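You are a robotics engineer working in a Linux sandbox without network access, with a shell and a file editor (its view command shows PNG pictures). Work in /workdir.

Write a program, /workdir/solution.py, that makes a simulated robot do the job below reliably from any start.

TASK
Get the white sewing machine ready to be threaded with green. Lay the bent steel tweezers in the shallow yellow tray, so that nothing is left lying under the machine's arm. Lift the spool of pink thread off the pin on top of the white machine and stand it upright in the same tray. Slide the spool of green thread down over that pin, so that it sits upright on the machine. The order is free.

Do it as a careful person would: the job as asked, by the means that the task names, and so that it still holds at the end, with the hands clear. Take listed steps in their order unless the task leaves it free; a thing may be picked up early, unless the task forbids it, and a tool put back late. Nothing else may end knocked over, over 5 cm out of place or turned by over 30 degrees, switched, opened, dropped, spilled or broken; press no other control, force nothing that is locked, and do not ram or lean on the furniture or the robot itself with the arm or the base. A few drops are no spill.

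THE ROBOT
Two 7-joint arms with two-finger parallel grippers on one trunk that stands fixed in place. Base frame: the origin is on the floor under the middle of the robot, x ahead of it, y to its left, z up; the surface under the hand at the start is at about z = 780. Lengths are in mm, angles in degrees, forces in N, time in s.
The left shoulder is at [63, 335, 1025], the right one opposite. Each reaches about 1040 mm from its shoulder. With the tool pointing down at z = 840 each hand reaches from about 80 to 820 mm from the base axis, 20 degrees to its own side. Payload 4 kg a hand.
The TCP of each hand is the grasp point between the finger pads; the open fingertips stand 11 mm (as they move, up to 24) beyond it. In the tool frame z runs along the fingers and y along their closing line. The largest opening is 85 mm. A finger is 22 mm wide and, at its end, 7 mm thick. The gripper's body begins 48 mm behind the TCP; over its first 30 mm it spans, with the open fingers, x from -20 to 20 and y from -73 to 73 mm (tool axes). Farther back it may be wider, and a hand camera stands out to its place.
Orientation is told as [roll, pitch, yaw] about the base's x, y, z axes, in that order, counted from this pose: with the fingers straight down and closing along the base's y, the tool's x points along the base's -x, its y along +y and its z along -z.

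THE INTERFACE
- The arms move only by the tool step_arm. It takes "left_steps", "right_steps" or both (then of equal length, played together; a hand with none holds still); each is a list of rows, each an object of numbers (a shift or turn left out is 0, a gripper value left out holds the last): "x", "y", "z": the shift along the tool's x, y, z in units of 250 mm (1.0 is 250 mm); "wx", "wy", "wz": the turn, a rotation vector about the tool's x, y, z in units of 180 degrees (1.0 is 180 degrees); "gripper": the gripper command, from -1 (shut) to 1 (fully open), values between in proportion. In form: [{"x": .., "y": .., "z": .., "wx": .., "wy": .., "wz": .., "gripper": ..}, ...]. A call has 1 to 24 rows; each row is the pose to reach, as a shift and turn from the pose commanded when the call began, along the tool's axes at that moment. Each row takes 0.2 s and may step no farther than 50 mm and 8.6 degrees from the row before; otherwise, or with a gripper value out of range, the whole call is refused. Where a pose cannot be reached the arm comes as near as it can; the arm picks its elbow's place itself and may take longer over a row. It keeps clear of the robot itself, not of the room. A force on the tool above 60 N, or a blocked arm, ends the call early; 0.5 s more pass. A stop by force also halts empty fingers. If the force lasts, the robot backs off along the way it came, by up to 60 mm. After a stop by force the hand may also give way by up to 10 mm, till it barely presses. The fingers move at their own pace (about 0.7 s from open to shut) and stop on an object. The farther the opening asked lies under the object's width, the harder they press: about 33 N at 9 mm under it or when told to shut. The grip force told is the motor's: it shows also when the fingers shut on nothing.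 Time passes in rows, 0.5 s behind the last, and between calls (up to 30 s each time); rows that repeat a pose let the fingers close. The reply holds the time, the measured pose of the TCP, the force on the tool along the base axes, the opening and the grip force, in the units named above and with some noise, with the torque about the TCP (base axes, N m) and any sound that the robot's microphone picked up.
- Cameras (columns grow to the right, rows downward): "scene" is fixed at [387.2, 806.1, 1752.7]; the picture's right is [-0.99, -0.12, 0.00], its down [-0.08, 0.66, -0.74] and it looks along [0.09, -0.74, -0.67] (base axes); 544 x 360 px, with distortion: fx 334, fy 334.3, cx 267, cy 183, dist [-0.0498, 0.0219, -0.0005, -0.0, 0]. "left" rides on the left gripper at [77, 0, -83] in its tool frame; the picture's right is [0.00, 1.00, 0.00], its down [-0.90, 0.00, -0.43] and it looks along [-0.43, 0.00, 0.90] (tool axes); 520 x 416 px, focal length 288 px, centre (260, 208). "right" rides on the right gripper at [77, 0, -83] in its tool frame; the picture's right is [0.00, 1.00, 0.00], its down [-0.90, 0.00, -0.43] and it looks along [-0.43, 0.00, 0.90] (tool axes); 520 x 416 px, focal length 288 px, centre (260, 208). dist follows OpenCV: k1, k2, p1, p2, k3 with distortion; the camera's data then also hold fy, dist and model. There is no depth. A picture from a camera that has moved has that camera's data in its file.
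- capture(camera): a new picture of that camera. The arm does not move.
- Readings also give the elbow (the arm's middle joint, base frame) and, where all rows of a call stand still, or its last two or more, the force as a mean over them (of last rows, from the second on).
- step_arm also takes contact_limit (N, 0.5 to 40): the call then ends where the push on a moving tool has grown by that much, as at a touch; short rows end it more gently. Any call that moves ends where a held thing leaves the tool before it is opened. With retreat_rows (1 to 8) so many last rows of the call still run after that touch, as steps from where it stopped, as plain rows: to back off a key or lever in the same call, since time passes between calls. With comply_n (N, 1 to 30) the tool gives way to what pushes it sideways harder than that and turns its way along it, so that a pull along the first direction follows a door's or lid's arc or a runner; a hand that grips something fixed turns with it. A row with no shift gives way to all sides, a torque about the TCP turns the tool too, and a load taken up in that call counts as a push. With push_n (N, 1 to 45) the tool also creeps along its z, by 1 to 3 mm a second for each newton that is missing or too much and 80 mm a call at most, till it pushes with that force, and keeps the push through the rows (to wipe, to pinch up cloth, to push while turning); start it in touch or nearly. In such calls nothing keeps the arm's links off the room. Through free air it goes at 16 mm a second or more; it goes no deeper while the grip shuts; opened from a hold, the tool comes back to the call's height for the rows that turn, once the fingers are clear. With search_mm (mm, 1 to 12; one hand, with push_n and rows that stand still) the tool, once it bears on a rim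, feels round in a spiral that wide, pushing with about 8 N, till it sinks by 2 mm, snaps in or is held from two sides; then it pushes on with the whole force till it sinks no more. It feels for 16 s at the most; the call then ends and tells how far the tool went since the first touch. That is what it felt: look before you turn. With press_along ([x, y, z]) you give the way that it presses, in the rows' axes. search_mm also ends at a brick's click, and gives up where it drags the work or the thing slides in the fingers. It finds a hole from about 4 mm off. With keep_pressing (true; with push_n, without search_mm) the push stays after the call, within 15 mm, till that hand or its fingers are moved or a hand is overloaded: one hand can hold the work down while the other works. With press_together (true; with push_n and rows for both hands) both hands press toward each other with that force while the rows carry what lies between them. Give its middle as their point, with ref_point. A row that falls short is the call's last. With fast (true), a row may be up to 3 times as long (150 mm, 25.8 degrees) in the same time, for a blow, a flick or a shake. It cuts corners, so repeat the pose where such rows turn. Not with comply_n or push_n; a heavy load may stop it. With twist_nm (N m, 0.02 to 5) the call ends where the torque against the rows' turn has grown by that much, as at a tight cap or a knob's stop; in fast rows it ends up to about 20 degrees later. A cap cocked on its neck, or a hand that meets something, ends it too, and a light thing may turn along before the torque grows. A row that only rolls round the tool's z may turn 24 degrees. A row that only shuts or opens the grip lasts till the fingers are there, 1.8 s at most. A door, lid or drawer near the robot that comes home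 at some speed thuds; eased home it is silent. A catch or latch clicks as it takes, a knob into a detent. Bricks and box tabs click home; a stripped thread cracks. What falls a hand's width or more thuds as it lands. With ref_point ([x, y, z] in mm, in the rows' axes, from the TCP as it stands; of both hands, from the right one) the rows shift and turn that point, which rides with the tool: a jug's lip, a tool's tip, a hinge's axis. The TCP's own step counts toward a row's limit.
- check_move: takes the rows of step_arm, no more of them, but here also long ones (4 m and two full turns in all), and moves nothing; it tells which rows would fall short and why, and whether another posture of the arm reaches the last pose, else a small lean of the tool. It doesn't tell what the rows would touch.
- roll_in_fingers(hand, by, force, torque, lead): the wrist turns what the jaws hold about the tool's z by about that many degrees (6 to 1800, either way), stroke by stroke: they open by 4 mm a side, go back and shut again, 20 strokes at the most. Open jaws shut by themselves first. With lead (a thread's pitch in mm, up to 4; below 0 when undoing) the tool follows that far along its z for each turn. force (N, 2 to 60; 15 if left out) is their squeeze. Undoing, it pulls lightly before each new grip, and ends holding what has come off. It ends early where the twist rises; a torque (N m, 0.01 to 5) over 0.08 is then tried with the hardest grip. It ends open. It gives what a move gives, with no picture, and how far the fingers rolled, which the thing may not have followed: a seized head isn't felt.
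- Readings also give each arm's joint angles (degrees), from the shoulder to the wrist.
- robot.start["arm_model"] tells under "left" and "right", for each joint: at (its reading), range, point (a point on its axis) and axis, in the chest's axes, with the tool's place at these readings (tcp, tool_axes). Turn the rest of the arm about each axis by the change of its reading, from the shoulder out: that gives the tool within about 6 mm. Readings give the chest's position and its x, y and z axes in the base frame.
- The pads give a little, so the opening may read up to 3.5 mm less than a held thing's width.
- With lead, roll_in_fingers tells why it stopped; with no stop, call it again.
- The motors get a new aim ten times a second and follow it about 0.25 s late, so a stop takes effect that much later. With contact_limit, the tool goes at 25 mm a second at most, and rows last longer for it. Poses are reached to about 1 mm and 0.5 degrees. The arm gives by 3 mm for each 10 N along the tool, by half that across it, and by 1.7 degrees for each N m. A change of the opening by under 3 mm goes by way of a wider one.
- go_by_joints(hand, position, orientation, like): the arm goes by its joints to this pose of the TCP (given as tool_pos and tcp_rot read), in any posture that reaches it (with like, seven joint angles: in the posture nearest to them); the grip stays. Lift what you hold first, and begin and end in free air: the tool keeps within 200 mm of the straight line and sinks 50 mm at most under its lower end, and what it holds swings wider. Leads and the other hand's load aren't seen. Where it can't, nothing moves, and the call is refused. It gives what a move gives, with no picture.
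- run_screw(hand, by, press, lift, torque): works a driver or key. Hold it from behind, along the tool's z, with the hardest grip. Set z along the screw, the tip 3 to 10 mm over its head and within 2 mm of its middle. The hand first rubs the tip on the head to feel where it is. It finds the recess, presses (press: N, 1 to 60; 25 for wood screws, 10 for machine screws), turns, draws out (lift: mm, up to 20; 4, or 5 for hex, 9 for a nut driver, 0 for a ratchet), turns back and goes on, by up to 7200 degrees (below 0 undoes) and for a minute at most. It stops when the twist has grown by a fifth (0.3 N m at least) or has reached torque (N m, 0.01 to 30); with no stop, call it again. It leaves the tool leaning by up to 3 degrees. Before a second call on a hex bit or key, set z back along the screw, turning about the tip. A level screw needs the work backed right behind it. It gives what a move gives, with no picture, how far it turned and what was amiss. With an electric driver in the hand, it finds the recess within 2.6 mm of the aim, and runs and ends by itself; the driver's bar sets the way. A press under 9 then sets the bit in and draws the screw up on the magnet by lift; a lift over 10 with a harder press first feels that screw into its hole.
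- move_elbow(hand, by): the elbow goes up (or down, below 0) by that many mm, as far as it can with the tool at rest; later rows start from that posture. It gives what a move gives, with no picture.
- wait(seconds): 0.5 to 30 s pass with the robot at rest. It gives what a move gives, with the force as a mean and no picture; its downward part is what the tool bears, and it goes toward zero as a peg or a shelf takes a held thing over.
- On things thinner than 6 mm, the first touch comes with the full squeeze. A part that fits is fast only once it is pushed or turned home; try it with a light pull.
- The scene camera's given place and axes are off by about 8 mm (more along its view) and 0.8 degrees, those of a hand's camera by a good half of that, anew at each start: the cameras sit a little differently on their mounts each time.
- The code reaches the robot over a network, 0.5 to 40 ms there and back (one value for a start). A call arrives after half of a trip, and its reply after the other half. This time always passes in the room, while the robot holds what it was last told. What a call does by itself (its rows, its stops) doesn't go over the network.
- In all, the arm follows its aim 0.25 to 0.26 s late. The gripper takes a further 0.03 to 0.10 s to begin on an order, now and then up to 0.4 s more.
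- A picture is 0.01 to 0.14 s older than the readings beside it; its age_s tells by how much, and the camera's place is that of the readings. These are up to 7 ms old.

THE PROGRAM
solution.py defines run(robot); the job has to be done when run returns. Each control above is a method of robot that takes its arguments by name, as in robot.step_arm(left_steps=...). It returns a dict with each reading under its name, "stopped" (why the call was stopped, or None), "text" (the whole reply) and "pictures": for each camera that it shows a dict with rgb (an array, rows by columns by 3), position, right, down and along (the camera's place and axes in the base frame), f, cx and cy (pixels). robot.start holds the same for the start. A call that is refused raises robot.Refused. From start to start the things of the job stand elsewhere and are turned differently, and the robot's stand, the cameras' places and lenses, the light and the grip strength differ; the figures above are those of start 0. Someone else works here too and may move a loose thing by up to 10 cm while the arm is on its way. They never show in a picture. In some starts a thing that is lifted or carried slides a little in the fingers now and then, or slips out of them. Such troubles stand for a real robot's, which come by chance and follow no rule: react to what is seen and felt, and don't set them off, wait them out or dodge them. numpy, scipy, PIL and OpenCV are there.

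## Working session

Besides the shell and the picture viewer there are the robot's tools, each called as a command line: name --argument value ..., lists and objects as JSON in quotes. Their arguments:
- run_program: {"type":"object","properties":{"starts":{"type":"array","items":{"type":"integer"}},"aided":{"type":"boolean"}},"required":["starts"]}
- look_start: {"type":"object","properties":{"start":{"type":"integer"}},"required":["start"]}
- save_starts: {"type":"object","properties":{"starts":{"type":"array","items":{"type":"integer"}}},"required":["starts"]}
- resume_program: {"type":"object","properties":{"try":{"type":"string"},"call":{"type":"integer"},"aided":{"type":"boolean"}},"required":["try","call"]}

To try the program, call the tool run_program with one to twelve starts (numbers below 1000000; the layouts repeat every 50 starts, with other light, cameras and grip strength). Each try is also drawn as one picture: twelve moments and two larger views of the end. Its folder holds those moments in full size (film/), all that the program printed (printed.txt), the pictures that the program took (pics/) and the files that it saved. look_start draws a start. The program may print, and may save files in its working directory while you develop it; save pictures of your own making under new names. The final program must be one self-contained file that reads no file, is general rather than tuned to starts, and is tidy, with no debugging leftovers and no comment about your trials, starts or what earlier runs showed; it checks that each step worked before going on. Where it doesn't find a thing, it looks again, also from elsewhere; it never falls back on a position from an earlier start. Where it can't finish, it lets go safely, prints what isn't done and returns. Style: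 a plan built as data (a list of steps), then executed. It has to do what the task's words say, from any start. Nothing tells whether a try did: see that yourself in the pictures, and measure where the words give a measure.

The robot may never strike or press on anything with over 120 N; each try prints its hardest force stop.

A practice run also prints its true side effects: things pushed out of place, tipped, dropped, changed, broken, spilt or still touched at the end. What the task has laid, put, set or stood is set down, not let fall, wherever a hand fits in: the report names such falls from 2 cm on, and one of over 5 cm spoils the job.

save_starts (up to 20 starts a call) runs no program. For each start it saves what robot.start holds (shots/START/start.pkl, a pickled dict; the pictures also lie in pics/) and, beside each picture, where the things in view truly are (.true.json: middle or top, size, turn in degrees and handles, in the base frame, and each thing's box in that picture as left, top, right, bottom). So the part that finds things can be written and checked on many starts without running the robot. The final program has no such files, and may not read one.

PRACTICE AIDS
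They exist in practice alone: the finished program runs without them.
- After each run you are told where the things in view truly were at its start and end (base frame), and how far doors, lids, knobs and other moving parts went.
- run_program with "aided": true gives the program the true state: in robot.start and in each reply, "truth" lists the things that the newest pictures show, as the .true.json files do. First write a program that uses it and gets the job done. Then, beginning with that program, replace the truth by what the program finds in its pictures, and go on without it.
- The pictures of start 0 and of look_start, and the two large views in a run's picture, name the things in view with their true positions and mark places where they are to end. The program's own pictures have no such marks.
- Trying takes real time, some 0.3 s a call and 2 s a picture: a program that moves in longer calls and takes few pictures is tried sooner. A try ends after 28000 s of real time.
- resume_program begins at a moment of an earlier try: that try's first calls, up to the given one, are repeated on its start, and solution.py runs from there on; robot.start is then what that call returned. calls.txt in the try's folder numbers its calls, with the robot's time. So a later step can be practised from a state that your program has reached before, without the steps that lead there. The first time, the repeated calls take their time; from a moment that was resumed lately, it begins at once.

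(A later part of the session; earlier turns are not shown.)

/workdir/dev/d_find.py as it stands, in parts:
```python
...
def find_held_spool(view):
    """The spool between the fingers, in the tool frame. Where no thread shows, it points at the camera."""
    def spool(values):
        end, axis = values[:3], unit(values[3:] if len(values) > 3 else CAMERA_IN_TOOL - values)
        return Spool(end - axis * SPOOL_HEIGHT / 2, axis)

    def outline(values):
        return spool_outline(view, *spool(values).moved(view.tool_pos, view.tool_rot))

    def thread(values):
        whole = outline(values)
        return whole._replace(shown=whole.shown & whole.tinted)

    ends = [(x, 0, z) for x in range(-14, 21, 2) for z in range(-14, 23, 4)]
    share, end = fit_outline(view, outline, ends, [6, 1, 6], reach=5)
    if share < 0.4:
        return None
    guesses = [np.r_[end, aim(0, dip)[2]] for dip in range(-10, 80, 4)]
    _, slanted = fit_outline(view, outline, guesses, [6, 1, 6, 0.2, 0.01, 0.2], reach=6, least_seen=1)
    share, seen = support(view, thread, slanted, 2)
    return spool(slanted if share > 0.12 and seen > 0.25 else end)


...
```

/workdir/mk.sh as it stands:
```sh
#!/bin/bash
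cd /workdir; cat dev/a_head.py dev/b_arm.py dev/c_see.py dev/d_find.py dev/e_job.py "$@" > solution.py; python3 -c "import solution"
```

```bash
cd /workdir && sed -n 1,340p dev/e_job.py
```

```text
# ---------------------------------------------------------------- what the robot knows

class Survey:
    """The right arm with its camera, and what it has seen so far."""
    OVERVIEW = np.array([385.0, -150.0, 1300.0])
    # Where to look on the table, from the pin.
    TABLE_SPOTS = [(-380, 100), (-380, 350), (-220, 250), (-220, 80), (-380, -120), (-200, 450), (-250, -200)]
    BED_SPOT = (-45, 150)

    def __init__(self, robot):
        self.robot = robot
        self.arm = Arm(robot, "right", self.obstacles)
        self.fixtures, self.machine = placed_boxes(FIXTURES + LEFT_SHOULDER), placed_boxes(UNEXPLORED)
        self.mounts, self.gains = [], []    # what the first pictures tell of the camera
        self.pin, self.facing = None, 0.0
        self.things = {}                    # by name, where each loose thing was last seen
        self.held, self.hold = None, None   # the name of what is in the hand, and its place in the tool frame
        self.fallen = set()                 # what has slipped from the fingers and has not been set down since

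    @property
    def fixed(self):
        return self.fixtures + self.machine

    def loose(self, *without):
        return [box for name in self.things if name not in (*without, self.held) for box in self.things[name].boxes()]

    def obstacles(self):
        snags = self.round_pin(SNAG_ZONE) if self.held == "pink spool" else []
        return self.fixed + self.loose() + snags

    def from_pin(self, x, y, z):
        return at_height(self.pin, z) + about_z(self.facing) @ [x, y, 0]

    def round_pin(self, boxes):
        return placed_boxes(boxes, at_height(self.pin, 0), self.facing)

    def set_machine(self, pin):
        self.pin = at_height(pin, PIN_FOOT)
        self.machine = self.round_pin(MACHINE + SURROUNDINGS)

    def rests(self, points, level, slack=0):
        """Whether a thing can rest at these points on this level."""
        points = points * [1, 1, 0] + UP * level
        return ((clearance(self.round_pin(WORK_AREA), points) < slack) & (clearance(self.fixed, points - 15 * UP) < -8)
                & (clearance(self.fixed, points + 8 * UP) > 0))

    def level_under(self, point):
        """The height of the surface on which a thing at this point lies, or would land."""
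        if "tray" in self.things and self.things["tray"].inside(point) > 0:
            return TRAY_FLOOR
        return next((level for level in (PIN_FOOT, BED) if point[2] >= level and self.rests(point, level)), TABLE)

    def room(self, poses, gap, without=None):
        """The least room round the hand along the poses. Table and bed count only where it would scrape them."""
        hand = hand_points(gap)
        points = np.array([pos + hand @ rot.T for pos, rot in poses])
        steps = [np.linspace(a, b, int(np.abs(b - a).max() / 15) + 2) for a, b in zip(points, points[1:])]
        points, (table, *fixtures), (bed, *machine) = np.concatenate([points, *steps]), self.fixtures, self.machine
        if clearance([table, bed], points).min() < 2.5:
            return 0
        return max(0, least_clearance(fixtures + machine + self.loose(without), points, 30))

    @property
    def holds_spool_top_up(self):
        """Whether a spool is so in the fingers that it is upright when they point a little downward."""
        return self.held in SPOOLS and bool(self.hold.axis @ aim(0, 40)[2] > np.cos(np.radians(38)))

    def take(self, name, hold):
        self.held, self.hold = name, hold
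        self.arm.load = list(hold.points()) if name else []

    def check_hold(self):
        """Fail if the fingers have lost what they held, and note about where it fell."""
        if self.held and self.arm.gap < THINNEST[self.held]:
            name, thing = self.held, self.hold.moved(*self.arm.measured())
            self.things[name] = thing._replace(middle=at_height(thing.middle, self.level_under(thing.middle) + 4))
            self.fallen.add(name)
            self.take(None, None)
            raise Failure(f"the fingers lost the {name}")

    def picture(self):
        """A new picture with the hand and its load left out. It also tells how a held spool sits."""
        self.arm.rest()
        self.check_hold()
        picture, gap = self.robot.capture(camera="right")["pictures"]["right"], self.arm.gap
        mount = find_mount(View(picture, gap)) if len(self.mounts) < 3 and gap > 50 else None
        if mount is not None:
            self.mounts.append(mount)
            self.gains.append(find_gains(View(picture, gap, mount)))
        view = View(picture, gap, *[np.median(found, axis=0) for found in (self.mounts, self.gains) if found])
        if self.holds_spool_top_up:
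            self.take(self.held, find_held_spool(view) or self.hold)
        if self.held:
            view.hide(view.from_tool(np.vstack([self.hold.points() + [0, side, 0] for side in (-2, 2)])))
        view.hide_hand()
        return view

    def note(self, name, thing, rough):
        """Keep where a thing was seen, unless a rough sight merely confirms what is known."""
        if not (rough and name in self.things and np.linalg.norm(thing.middle - self.things[name].middle) < 25):
            self.things[name] = thing

    def look(self, tweezers_near=None):
        """Note the tray, the spools and, near a given point, the tweezers in a new picture; the names of those seen."""
        view, seen = self.picture(), {}
        tray = find_tray(view, self.things.get("tray"), self.rests)
        if tray:
            seen["tray"] = tray
        rests = functools.partial(self.rests, slack=25)
        for name in SPOOLS.keys() - {self.held}:
            expected = self.things[name].axis if name in self.things else UP
            for spool in find_spools(view, SPOOLS[name], (TABLE, BED, PIN_FOOT), rests, expected)[:1]:
                seen[name] = spool
        for name, thing in seen.items():
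            self.note(name, thing, rough=np.linalg.norm(thing.middle - view.position) > 330)
        if tweezers_near is not None and self.spot_tweezers(view, tweezers_near):
            return {*seen, "tweezers"}
        return set(seen)

    def spot_tweezers(self, view, near):
        around = at_height(near, self.level_under(near))
        clarity, tweezers = find_tweezers(view, around, 150, self.rests, self.fixed + self.loose("tweezers"))
        if clarity < 0.45:
            return False
        tweezers = fit_ends(view, tweezers, self.fixed + self.loose("tweezers", "tray"))
        inside = self.things["tray"].inside(tweezers.points())
        if inside.min() < -4 < inside.max():    # they lean on the rim, so they are nearer to the camera than they seem
            toward = view.position - tweezers.middle
            tweezers = tweezers._replace(middle=tweezers.middle + toward * 8 / toward[2] - 8 * UP)
        self.note("tweezers", tweezers, rough=clarity < 0.62)
        return True

    def face(self, target, yaw, dip, distance):
        """Bring the camera to about this view of the target; False if there is no way."""
        options, obstacles, hand = [], self.obstacles(), np.vstack([hand_points(85), *self.arm.load])
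        for turn, lean in itertools.product(range(-180, 180, 15), (0, -8, -16)):
            pos, rot = viewpoint(target, self.facing + yaw + turn, dip + lean, distance)
            blocked = hidden(self.machine, pos + rot @ CAMERA_IN_TOOL, target + 10 * UP)
            if not blocked and clearance(obstacles, pos + hand @ rot.T).min() > 20:
                options.append((abs(turn) * 0.3 + abs(lean), [(pos, rot)]))
        arrived = self.arm.travel(options) is not None
        self.check_hold()
        if arrived and not self.held and self.arm.gap < 80:
            self.arm.grip(85)
        return arrived

    def sees(self, name, target, turn, far=False):
        """Look at a place in the way that suits the thing and the surface there."""
        level = self.level_under(target)
        if level >= BED:
            view = turn / 6, 45, 240
        elif name == "tweezers":    # steel glares from straight above, but in the tray the walls would hide it
            view = 75 + turn, 85 - abs(turn) / 4 if level == TRAY_FLOOR else 60, 260
        else:
            view = 75 + turn, 52, 430 if far else 260
        return self.face(target, *view) and name in self.look(target if name == "tweezers" else None)

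    def locate(self, name):
        """Get a close, fresh look at a thing: where it was last, or else all over the machine and the table."""
        table = [self.from_pin(x, y, TABLE) for x, y in self.TABLE_SPOTS]
        bed, top = self.from_pin(*self.BED_SPOT, BED), self.from_pin(0, 0, PIN_FOOT + 10)
        tray = [self.things["tray"].middle] if "tray" in self.things else []
        places = {"tweezers": [bed] + tray + table, "tray": table}.get(name, table + [bed, top])
        for turn in (0, -50, 50):
            if name in self.things and self.sees(name, self.things[name].middle, turn):
                return self.things[name]
            for place in places:
                sighted = self.sees(name, place, turn, far=True)
                if sighted and (place is bed or self.sees(name, self.things[name].middle, turn)):
                    return self.things[name]
        raise Failure(f"there is no sight of the {name}")

    def pin_spool(self, view):
        """The pink spool at the height of the machine's pin, within the arm's reach."""
        spools = find_spools(view, "pink", [PIN_FOOT], lambda point, level: np.linalg.norm(point[:2]) < 1250)
        return next((spool for spool in spools if spool.upright), None)

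    def find_machine(self):
        """Find the white machine by the pink spool on its pin: from afar first, then from close by."""
        for yaw, dip, side in ((0, 22, 0), (-20, 28, 0), (20, 28, 0), (10, 15, -150), (-10, 35, 100)):
            if self.arm.travel([(0, [(self.OVERVIEW + [0, side, 0], aim(yaw, dip))])]):
                spool = self.pin_spool(self.picture())
                if spool:
                    break
        else:
            raise Failure("there is no sight of a pink spool on a machine")
        self.set_machine(spool.middle)
        for yaw, dip in ((12, 43), (0, 36), (25, 38)):
            if self.face(self.from_pin(-95, 85, 1050), yaw, dip, 270):
                view = self.picture()
                spool = self.pin_spool(view)
                facing = spool and find_facing(view, spool.middle)
                if facing is not None:
                    self.facing, self.things["pink spool"] = facing, spool
                    self.set_machine(spool.middle)
                    return
        raise Failure("the machine does not show clearly from close by")

    def on_pin(self, spool):
        return spool.upright and np.linalg.norm(spool.middle - self.pin - UP * SPOOL_HEIGHT / 2) < 8


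# ---------------------------------------------------------------- what the robot does

class Job(Survey):
    """The actions and the checks that the plan is made of. An option is a cost and a list of tool poses."""
    LEFT_PARKING = np.array([300.0, 620.0, 1250.0])
    TWEEZERS_DIPS = (90, 60, 40, 25)
    SPOOL_DIPS = (30, 26, 23)   # flatter reaches farther; under the last the hand would meet the table

    def __init__(self, robot):
        super().__init__(robot)
        self.left = Arm(robot, "left", lambda: placed_boxes(FIXTURES[:2]))
        self.pin_dip = self.SPOOL_DIPS[0]

    # ---- moves that all actions share

    def approach(self, plan, target=None):
        """Go to the first pose of plan()'s best option and look; plan anew while things are not as expected."""
        for attempt in range(4):
            chosen = self.arm.travel(plan())
            self.check_hold()
            if not chosen:
                raise Failure("there is no clear way to the " + (target or "place"))
            seen = self.look(self.things[target].middle if target == "tweezers" else None)
            if target and target not in seen and attempt == 0:
                self.locate(target)
                continue
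            option = min(plan(), key=lambda option: apart(option[1], chosen[1]), default=None)
            if option and apart(option[1], chosen[1]) < 20:
                return option
        raise Failure("things keep moving")

    def advance(self, *poses):
        """Go gently through the poses; where something is in the way, go back and fail."""
        passed = [(self.arm.pos, self.arm.rot)]
        for pose in poses:
            if not self.arm.line(*pose, contact_limit=8):
                self.withdraw(*passed[::-1])
                raise Failure("something is in the way")
            passed.append(pose)

    def withdraw(self, *poses):
        for pose in poses:
            self.arm.line(*pose, stride=15)
        self.check_hold()

    def above(self, height):
        return self.arm.pos + UP * height, self.arm.rot

    def lower(self, pos, rot=None, force=2):
        """Go down till the hand or its load touches, at most 8 mm past a pose; how high above that pose it ends."""
        self.arm.line(pos - 8 * UP, rot, stride=3, contact_limit=force)
        return self.arm.pos[2] - pos[2]

    def shut_on(self, name, thing, *way_back):
        """Take hold of a thing; of a spool in small steps, so that the fingers do not jolt it and its thread."""
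        opening = self.arm.gap
        self.arm.grip(*np.arange(18.4, opening - 4, 3.1)[::-1] if name in SPOOLS else (), 0)
        if self.arm.gap < THINNEST[name]:
            self.arm.grip(opening)
            self.withdraw(*way_back)
            raise Failure(f"the fingers missed the {name}")
        self.take(name, thing.relative_to(*self.arm.measured()))

    def release(self, gap):
        """Open the fingers and note where the thing has been left."""
        self.things[self.held] = self.hold.moved(*self.arm.measured())
        self.fallen.discard(self.held)
        self.take(None, None)
        self.arm.grip(gap)

    # ---- the tweezers

    def laying_cost(self, dip):
        """How awkward it would be to reach into the tray with tweezers that were taken at this slope of the fingers."""
        options = self.tweezers_placings(self.tray_lines(), Tweezers(np.array([-10, 0, 20]), aim(0, dip)[0]))
        return next((options[index][0] / 2 for index, _ in self.arm.postures(options)), 100)

    def reach_for_tweezers(self, spot, yaw, dip, gap):
        """Poses that bring the pads' lowest edge down toward a spot, and the room on that way."""
        rot = aim(yaw, dip)
        touch = spot - rot @ [-11 * (dip < 90), 0, fingertip_reach(gap)]
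        down = [(touch + 14 * UP, rot), (touch + 6 * UP, rot)]
        room = self.room(down, gap, "tweezers") and min(self.room(down, opening, "tweezers") for opening in (gap, 0))
        for steeper in (0, 12, 24) if room > 3 else ():
            poses = [(touch - rot[:, 2] * 110 + 5 * UP, aim(yaw, dip + steeper)), *down]
            if self.room(poses[:2], gap, "tweezers") > 3:
                yield steeper - min(room, 15) * 2, poses

    def tweezers_grasps(self, laying_costs):
        """From above where there is room. Under the machine's arm from the front: shutting swings them into line."""
        tweezers, options = self.things["tweezers"], []
        level = self.level_under(tweezers.middle)
        ways = [(tweezers.yaw + turn, dip) for turn in (0, 180) for dip in self.TWEEZERS_DIPS]
        ways += [(self.facing + turn, 25) for turn in range(-40, 41, 5) if level == BED]
        for (yaw, dip), offset in itertools.product(ways, (0, 12, -12, 25, -25, 38, -38)):
            skew = wrapped(tweezers.yaw - yaw, 180)
            gap, pinch = 26 + abs(skew) * 0.48, at_height(tweezers.middle, level) + heading(yaw + skew) * offset
            in_line = Tweezers(pinch - heading(yaw) * offset + 4 * UP, heading(yaw))
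            cost = max(abs(skew) * 0.3, (abs(skew) - 56) * 3) + (90 - dip) * 0.3 + abs(offset) * 0.7 + laying_costs[dip]
            if abs(skew) < 66:      # slanted pads reach down only with their corners, which must get past the pinch
                reaches = self.reach_for_tweezers(pinch + heading(yaw) * 7 * (dip < 90), yaw, dip, gap)
                options += [(cost + more, poses, gap, in_line) for more, poses in reaches]
        return options

    def tweezers_drags(self):
        """Ways to hook the shut fingers over the tweezers and draw them back, best toward the open."""
        tweezers, options = self.things["tweezers"], []
        level, walls = self.level_under(tweezers.middle), self.machine + self.loose("tweezers")
        ways = itertools.product((90, -90), (0, 30, -30), (25, 30, 45), tweezers.along(0, 40, -40), (10, 2))
        for side, skew, dip, spot, past in ways:
            yaw = tweezers.yaw + side + skew
            hook, back = at_height(spot, level) + heading(yaw) * past, -heading(yaw) * 45
            if self.rests(hook + back * 1.3, level) and self.level_under(hook + back + UP) == level:
                gain = np.diff(clearance(walls[level == BED:], np.array([hook, hook + back]) + 10 * UP))[0]
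                for cost, poses in self.reach_for_tweezers(hook, yaw, dip, 0):
                    poses.append((poses[-1][0] + back, poses[-1][1]))
                    if self.room(poses[-2:], 0, "tweezers") > 3:
                        options.append((cost - gain - 5 * past + abs(skew) * 0.3, poses))
        return options

    def draw_tweezers_out(self):
        _, (standoff, hover, (work, _), (back, _)) = self.approach(self.tweezers_drags, "tweezers")
        self.arm.grip(0)
        self.advance(hover)
        self.lower(work - 6 * UP, force=3)
        self.arm.line(self.arm.pos + back - work, stride=5, contact_limit=10)
        self.withdraw(self.above(14), standoff)
        self.locate("tweezers")

    def pick_tweezers(self):
        plan = functools.partial(self.tweezers_grasps, {dip: self.laying_cost(dip) for dip in self.TWEEZERS_DIPS})
        if not self.arm.postures(plan()):
            self.draw_tweezers_out()
        _, (standoff, hover, (work, _)), gap, in_line = self.approach(plan, "tweezers")
        self.arm.grip(gap)
        self.advance(hover)
```

```bash
cd /workdir && sed -n 341,700p dev/e_job.py
```

```text
        if self.lower(work - 6 * UP, force=3) > 6:
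            self.withdraw(hover, standoff)
            raise Failure("the fingers did not get down beside the tweezers")
        self.arm.line(*self.above((fingertip_reach(gap) - fingertip_reach(11)) * self.arm.rot[2, 2]))
        self.shut_on("tweezers", in_line, hover, standoff)
        self.withdraw(hover, standoff)

    def tweezers_placings(self, lines, hold):
        """One end goes down first and slides into its corner, which leaves the most room for the other."""
        level_dip, options = np.degrees(np.arctan2(*hold.axis[[0, 2]])), []
        spools = self.loose("tweezers", "tray")
        for (middle, yaw), end, pitch in itertools.product(lines, (1, -1), (2, 5, 15, 25)):
            def pose(forward, height, pitch):
                rot = aim(yaw, level_dip + end * pitch)
                lead = rot @ hold.along(end * TWEEZERS_LENGTH / 2)[0]
                return middle + heading(yaw) * end * forward + UP * (4 + height) - lead, rot

            steep = max(pitch, 10)
            poses = [pose(59, 30, steep), pose(59, 6, steep), pose(67, 6, steep), pose(66, 4, pitch)]
            poses.insert(0, (poses[0][0] - poses[0][1][:, 2] * 115, poses[0][1]))
            beside = clearance(spools, Tweezers(middle + 8 * UP, heading(yaw)).points()).min() - 2
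            room = min(self.room(poses, 18, "tweezers"), beside)
            if room > 2:
                options.append((pitch * 5 - min(room, 25), poses))
        return options

    def lay_tweezers(self, lines, target=None):
        _, (_, hover, *way) = self.approach(lambda: self.tweezers_placings(lines(), self.hold), target)
        self.advance(hover)
        all(self.arm.line(*pose, stride=4, contact_limit=5) for pose in way)
        laid = way[-1][0] - 4 * UP, way[-1][1]
        if self.lower(*laid, force=1.5) > 8:
            self.lower(*laid, force=8)
        self.release(18)
        self.withdraw(self.above(60))

    # ---- the spools

    def spool_grips(self, spool, dips):
        """Costs and tool poses. Those that do not leave it top up in the fingers serve to get it to a better place."""
        if not spool.lying:
            for dip, yaw in itertools.product(dips, range(-40, 50, 10) if self.on_pin(spool) else range(-180, 180, 10)):
                rot = aim(self.facing + yaw, dip)
                yield abs(dip - dips[0]) * 3, spool.middle + 7.5 * UP - rot[:, 2] * 6, rot
            return
        ways = [(0, 0, dip + 90, 3) for dip in dips] + [(0, turn, dips[0] + 90, 3) for turn in (-15, 15)]
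        ways += [(150, turn, dip, 3) for turn in range(0, 360, 15) for dip in (85, 65, 45, 30, 15)]
        ways += [(180, turn, dip, 19) for turn in (90, 270) for dip in (90, 60)]     # by its ends, over the tray's rim
        for cost, turn, dip, height in ways:
            rot, tip = aim(spool.yaw + turn, dip), fingertip_reach(28)
            pos = spool.middle - rot[:, 2] * (tip - 11) + spool.axis * 8 * (dip > 90)
            pos[2] = self.level_under(spool.middle) + height - min((rot @ [x, 0, tip])[2] for x in (-11, 11))
            yield cost + wrapped(turn, 90) ** 2 / 15 + abs(dip - dips[0] - 90) * 0.3, pos, rot

    def spool_grasps(self, name):
        spool, options = self.things[name], []
        dips = self.SPOOL_DIPS if name == "pink spool" else (self.pin_dip, self.pin_dip + 3)
        under_arm = self.level_under(spool.middle) == BED
        for cost, pos, rot in self.spool_grips(spool, dips):
            standoff = pos - rot[:, 2] * (100 if spool.lying else 80) + 25 * UP
            poses = [(standoff, rot), (pos, rot), (standoff if under_arm else pos + 60 * UP, rot)]
            lengthwise, crosswise = abs(rot[:, 1] @ spool.axis), np.linalg.norm(np.cross(rot[:, 1], spool.axis))
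            width = SPOOL_HEIGHT * lengthwise + 2 * SPOOL_RADIUS * crosswise
            for play in (18, 10):
                room = self.room(poses, round(width + play), name)
                # Nothing else, such as the tray's wall, may stand between the open fingers.
                if room > 2 and all(self.room([(pos, rot)], round(width + part), name) for part in range(0, play, 3)):
                    options.append((cost - min(room, 30) + (18 - play) * 2, poses, width + play))
                    break
        return options

    def pick_spool(self, name):
        _, (standoff, work, lifted), gap = self.approach(lambda: self.spool_grasps(name), name)
        spool = self.things[name]
        on_pin = self.on_pin(spool)
        self.arm.grip(gap)
        self.advance(work)
        self.shut_on(name, spool, standoff)
        if on_pin:
            self.picture()
            self.pin_dip = round(np.degrees(np.arcsin(-work[1][2, 2])))
            if np.linalg.norm((self.held_ends()[1] - spool.middle)[:2]) < 5:     # in the fingers it shows best
                self.set_machine(self.held_ends()[1])
        if not self.arm.line(*lifted, stride=6, contact_limit=15):
            self.check_hold()
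            self.lower(work[0], force=4)
            self.release(gap)
            self.withdraw(standoff)
            raise Failure(f"the {name} is stuck")
        if on_pin:
            self.leave_pin()
        if not self.holds_spool_top_up:
            raise Failure(f"the {name} has to be laid down and taken anew")

    def leave_pin(self):
        """Lift the held spool clear of the pin, however it has slid in the fingers, and draw back."""
        self.picture()
        missing = PIN_FOOT + PIN_LENGTH + 12 - self.held_ends()[0][2]
        self.withdraw(self.above(max(missing, 0)))
        back, rise = -heading(self.facing), UP * (THREAD_END - PIN_LENGTH)
        # The thread's loose end lies on the machine. It is drawn off slowly and upward, so that it catches on nothing.
        for shift in (rise + 70 * back, 160 * back) if self.held == "pink spool" else (60 * back,):
            self.arm.line(self.arm.pos + shift, stride=8)
            self.check_hold()

    def held_ends(self):
        """The foot and the top of the held spool."""
        return self.hold.moved(*self.arm.measured()).along(-SPOOL_HEIGHT / 2, SPOOL_HEIGHT / 2)

    def spool_pose(self, foot, yaw, lean):
        """The tool pose in which the held spool stands on a spot, upright but for the lean."""
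        rot = aim(yaw, np.degrees(np.arctan2(-self.hold.axis[2], self.hold.axis[0])) + lean)
        return foot - rot @ self.hold.along(-SPOOL_HEIGHT / 2)[0], rot

    def spool_placings(self, spots):
        options = []
        for (cost, spot), yaw in itertools.product(spots, range(-180, 180, 15)):
            for lean in (0, 4, 8, 13, 18):
                pos, rot = self.spool_pose(spot, yaw, lean)
                poses = [(pos - rot[:, 2] * 115 + 30 * UP, rot), (pos + 35 * UP, rot), (pos, rot)]
                room = self.room(poses[2:], 38) and self.room(poses, 38)
                if room > 3:
                    options.append((cost + lean * 1.5 - min(room, 15), poses))
                    break
        return options

    def spool_layings(self):
        """Ways to lay the held spool on the open table, best crosswise, where the hand can come from either end."""
        axis, options = self.hold.axis, []
        dip = 70 if abs(axis[1]) > 0.7 else max(35, np.degrees(np.arctan2(axis[0], axis[2])) % 180)
        for (cost, spot), yaw in itertools.product(self.table_spots(), range(0, 360, 30)):
            rot = aim(self.facing + yaw, dip)
            pos = spot + SPOOL_RADIUS * UP - rot @ self.hold.middle
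            pos[2] = max(pos[2], TABLE + 3 - (hand_points(28) @ rot[2]).min())
            poses = [(pos + 110 * UP, rot), (pos + 35 * UP, rot), (pos, rot)]
            if self.room(poses, 54) > 3:
                options.append((cost + 40 * abs(rot @ axis @ heading(self.facing)), poses))
        return options

    def set_spool_down(self, plan, target=None):
        _, (_, hover, (standing, _)) = self.approach(plan, target)
        self.advance(hover)
        self.lower(standing)
        self.release(self.arm.gap + 11)
        self.withdraw(self.above(70))

    def pin_placings(self):
        options = []
        for yaw, lean in itertools.product(range(-40, 50, 10), (0, -1.5, -3)):
            pos, rot = self.spool_pose(self.pin, self.facing + yaw, lean)
            over = pos + UP * (PIN_LENGTH + 9)
            poses = [(over - heading(self.facing + yaw) * 60, rot), (over, rot), (pos, rot)]
            room = self.room(poses, 46)
            if room > 2:
                options.append((abs(lean) * 8 - min(room, 10), poses))
        return options

    def seated(self):
        self.picture()
        return self.held_ends()[1][2] < PIN_FOOT + SPOOL_HEIGHT + 7

    def slide_onto_pin(self):
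        """Lower the held spool over the pin, feeling for it if need be; the fingers open only once it is down."""
        for _ in range(3):
            _, (_, over, (down, _)) = self.approach(self.pin_placings)
            self.advance(over)
            self.arm.trim()
            self.lower(down, force=3)
            downward = (-self.arm.rot[2]).tolist()
            seated = self.seated()
            for rows, feel in ((2, dict(push_n=6, search_mm=6)), (12, dict(push_n=16, comply_n=4))):
                if not seated:
                    self.arm.step([{}] * rows, press_along=downward, **feel)
                    self.arm.pos, self.arm.rot = self.arm.measured()
                    seated = self.seated()
            if seated:
                self.release(46)
                self.withdraw((self.arm.pos - self.arm.rot[:, 2] * 80 + 20 * UP, self.arm.rot))
                return
            self.withdraw((at_height(self.arm.pos, over[0][2]), self.arm.rot))
            self.leave_pin()
        raise Failure("the spool does not go over the pin")

    # ---- where things can be put

    def tray_lines(self):
        tray = self.things["tray"]
        return [(tray.middle, yaw) for yaw in tray.diagonals()]

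    def tray_spots(self):
        """On either side of the tweezers the spots with the most room for a spool."""
        tray = self.things["tray"]
        tweezers = self.things.get("tweezers")
        if not tweezers or tray.inside(tweezers.middle) < 0:
            tweezers = Tweezers(tray.middle, heading(tray.diagonals()[0]))
        grid = np.array([(x, y, 0) for x in range(-44, 45, 4) for y in range(-24, 25, 4)])
        spots = tray.middle + grid @ about_z(tray.yaw).T
        beside = (spots - tweezers.middle) @ np.cross(UP, tweezers.axis)
        rooms = [np.minimum(tray.inside(spots), beside * side - 5) - SPOOL_RADIUS for side in (1, -1)]
        return [(-2 * room[k], spots[k]) for room in rooms for k in np.argsort(-room)[:3] if room[k] > 2]

    def table_spots(self):
        """The spots on the open table that are farthest from everything."""
        spots = np.array([self.from_pin(x, y, TABLE) for x in (-400, -340, -280) for y in range(-60, 241, 60)])
        room = clearance(self.machine + self.loose(), spots + 10 * UP)
        return [(-0.1 * room[k], spots[k]) for k in np.argsort(-room)[:3]]

    def free_hand(self):
        """Set what the hand still holds down on the open table or, if there is no way there, on what lies below."""
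        def lay_tweezers():
            self.lay_tweezers(lambda: [(spot, yaw) for _, spot in self.table_spots() for yaw in range(0, 360, 45)])

        def stand_spool():
            self.set_spool_down(lambda: self.spool_placings(self.table_spots()))

        def lay_spool():
            self.set_spool_down(self.spool_layings)

        def lower_here():
            self.lower(at_height(self.arm.pos, TABLE), force=3)
            self.release(self.arm.gap + 14)
            self.withdraw(self.above(60))

        lay = lay_spool if self.held in SPOOLS else lay_tweezers
        for way in [stand_spool] * self.holds_spool_top_up + [lay, lower_here]:
            if self.held:
                with contextlib.suppress(Failure):
                    way()

    # ---- the steps of the plan, and their checks

    def park_left(self):
        if not self.left.travel([(0, [(self.LEFT_PARKING, aim(-10, 60))])]):
            raise Failure("the left arm finds no way")
        links = self.left.kinematics.link_points(self.left.reading("joint angles"))[0, 2::3]
        self.fixtures += placed_boxes([(point - 70, point + 70, 70) for point in [*links, self.LEFT_PARKING]])

    def left_is_parked(self):
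        return np.linalg.norm(self.left.pos - self.LEFT_PARKING) < 20

    def find_things(self):
        if "pink spool" not in self.things:
            self.find_machine()
        for name in ("tray", "green spool"):
            if name not in self.things:
                self.locate(name)

    def things_are_found(self):
        return {"pink spool", "tray", "green spool"} <= self.things.keys()

    def lay_tweezers_in_tray(self):
        self.lay_tweezers(self.tray_lines, "tray")

    def tweezers_lie_in_tray(self):
        tweezers = self.locate("tweezers")
        return self.things["tray"].inside(tweezers.points()).min() > -5 and "tweezers" not in self.fallen

    def stand_spool_in_tray(self):
        self.set_spool_down(lambda: self.spool_placings(self.tray_spots()), "tray")

    def pink_stands_in_tray(self):
        spool = self.locate("pink spool")
        return spool.upright and self.things["tray"].inside(spool.middle) > 8 and "pink spool" not in self.fallen

    def pick_green(self):
        if self.on_pin(self.things["pink spool"]):
            raise Failure("the pink spool is still on the pin")
        self.pick_spool("green spool")

    def green_sits_on_pin(self):
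        return self.on_pin(self.locate("green spool")) and "green spool" not in self.fallen

    def clear_hands(self):
        self.arm.travel([(abs(side), [(self.OVERVIEW + [0, side, 0], aim(0, 22))]) for side in (0, 100, -100)])


# ---------------------------------------------------------------- the plan

Step = namedtuple("Step", "goal actions is_done")

PREPARATION = [
    Step("stand the left arm aside", [Job.park_left], Job.left_is_parked),
    Step("find the machine, the tray and the spools", [Job.find_things], Job.things_are_found),
]
PLAN = [
    Step("lay the tweezers in the tray", [Job.pick_tweezers, Job.lay_tweezers_in_tray], Job.tweezers_lie_in_tray),
    Step("stand the pink spool in the tray", [lambda job: job.pick_spool("pink spool"), Job.stand_spool_in_tray],
         Job.pink_stands_in_tray),
    Step("slide the green spool over the pin", [Job.pick_green, Job.slide_onto_pin], Job.green_sits_on_pin),
]
ATTEMPTS, ROUNDS = 5, 3


def carry_out(job, step):
    """Act till the step's check holds. Whether it holds at last, and whether anything had to be done for it."""
    for attempt in range(ATTEMPTS + 1):
        try:
            if step.is_done(job):
                return True, attempt > 0
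        except Failure as failure:
            print(f"Cannot {step.goal}: {failure}.")
            break
        try:
            for action in step.actions if attempt < ATTEMPTS else []:
                action(job)
        except (Failure, job.robot.Refused) as failure:
            print(f"Trying to {step.goal}: {failure}.")
            job.free_hand()
    return False, True


def run(robot):
    job, undone = Job(robot), PLAN
    if all(carry_out(job, step)[0] for step in PREPARATION):
        # A later step may upset an earlier one, so the plan is gone through till nothing is left to do.
        for _ in range(ROUNDS):
            results = [carry_out(job, step) for step in PLAN]
            undone = [step for step, (done, _) in zip(PLAN, results) if not done]
            if not any(acted for _, acted in results):
                break
    job.clear_hands()
    print("Not done: " + "; ".join(step.goal for step in undone) + "." if undone else "The job is done.")
```

```bash
cd /workdir && sed -i 's/return spool(slanted if share > 0.12 and seen > 0.25 else end)/return spool(slanted if share > (0.22 if seen > 0.25 else 0.55) else end)/' dev/d_find.py && ./mk.sh && cp -r dev dev_048 && wc -l solution.py && awk 'length>120' solution.py | wc -l && grep -n -i -E "truth|open\(|pickle|trace.txt|start [0-9]|trial" solution.py; python3 -m pyflakes solution.py 2>&1 | head
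```

```text
1505 solution.py
0
python3.13: No module named pyflakes
```

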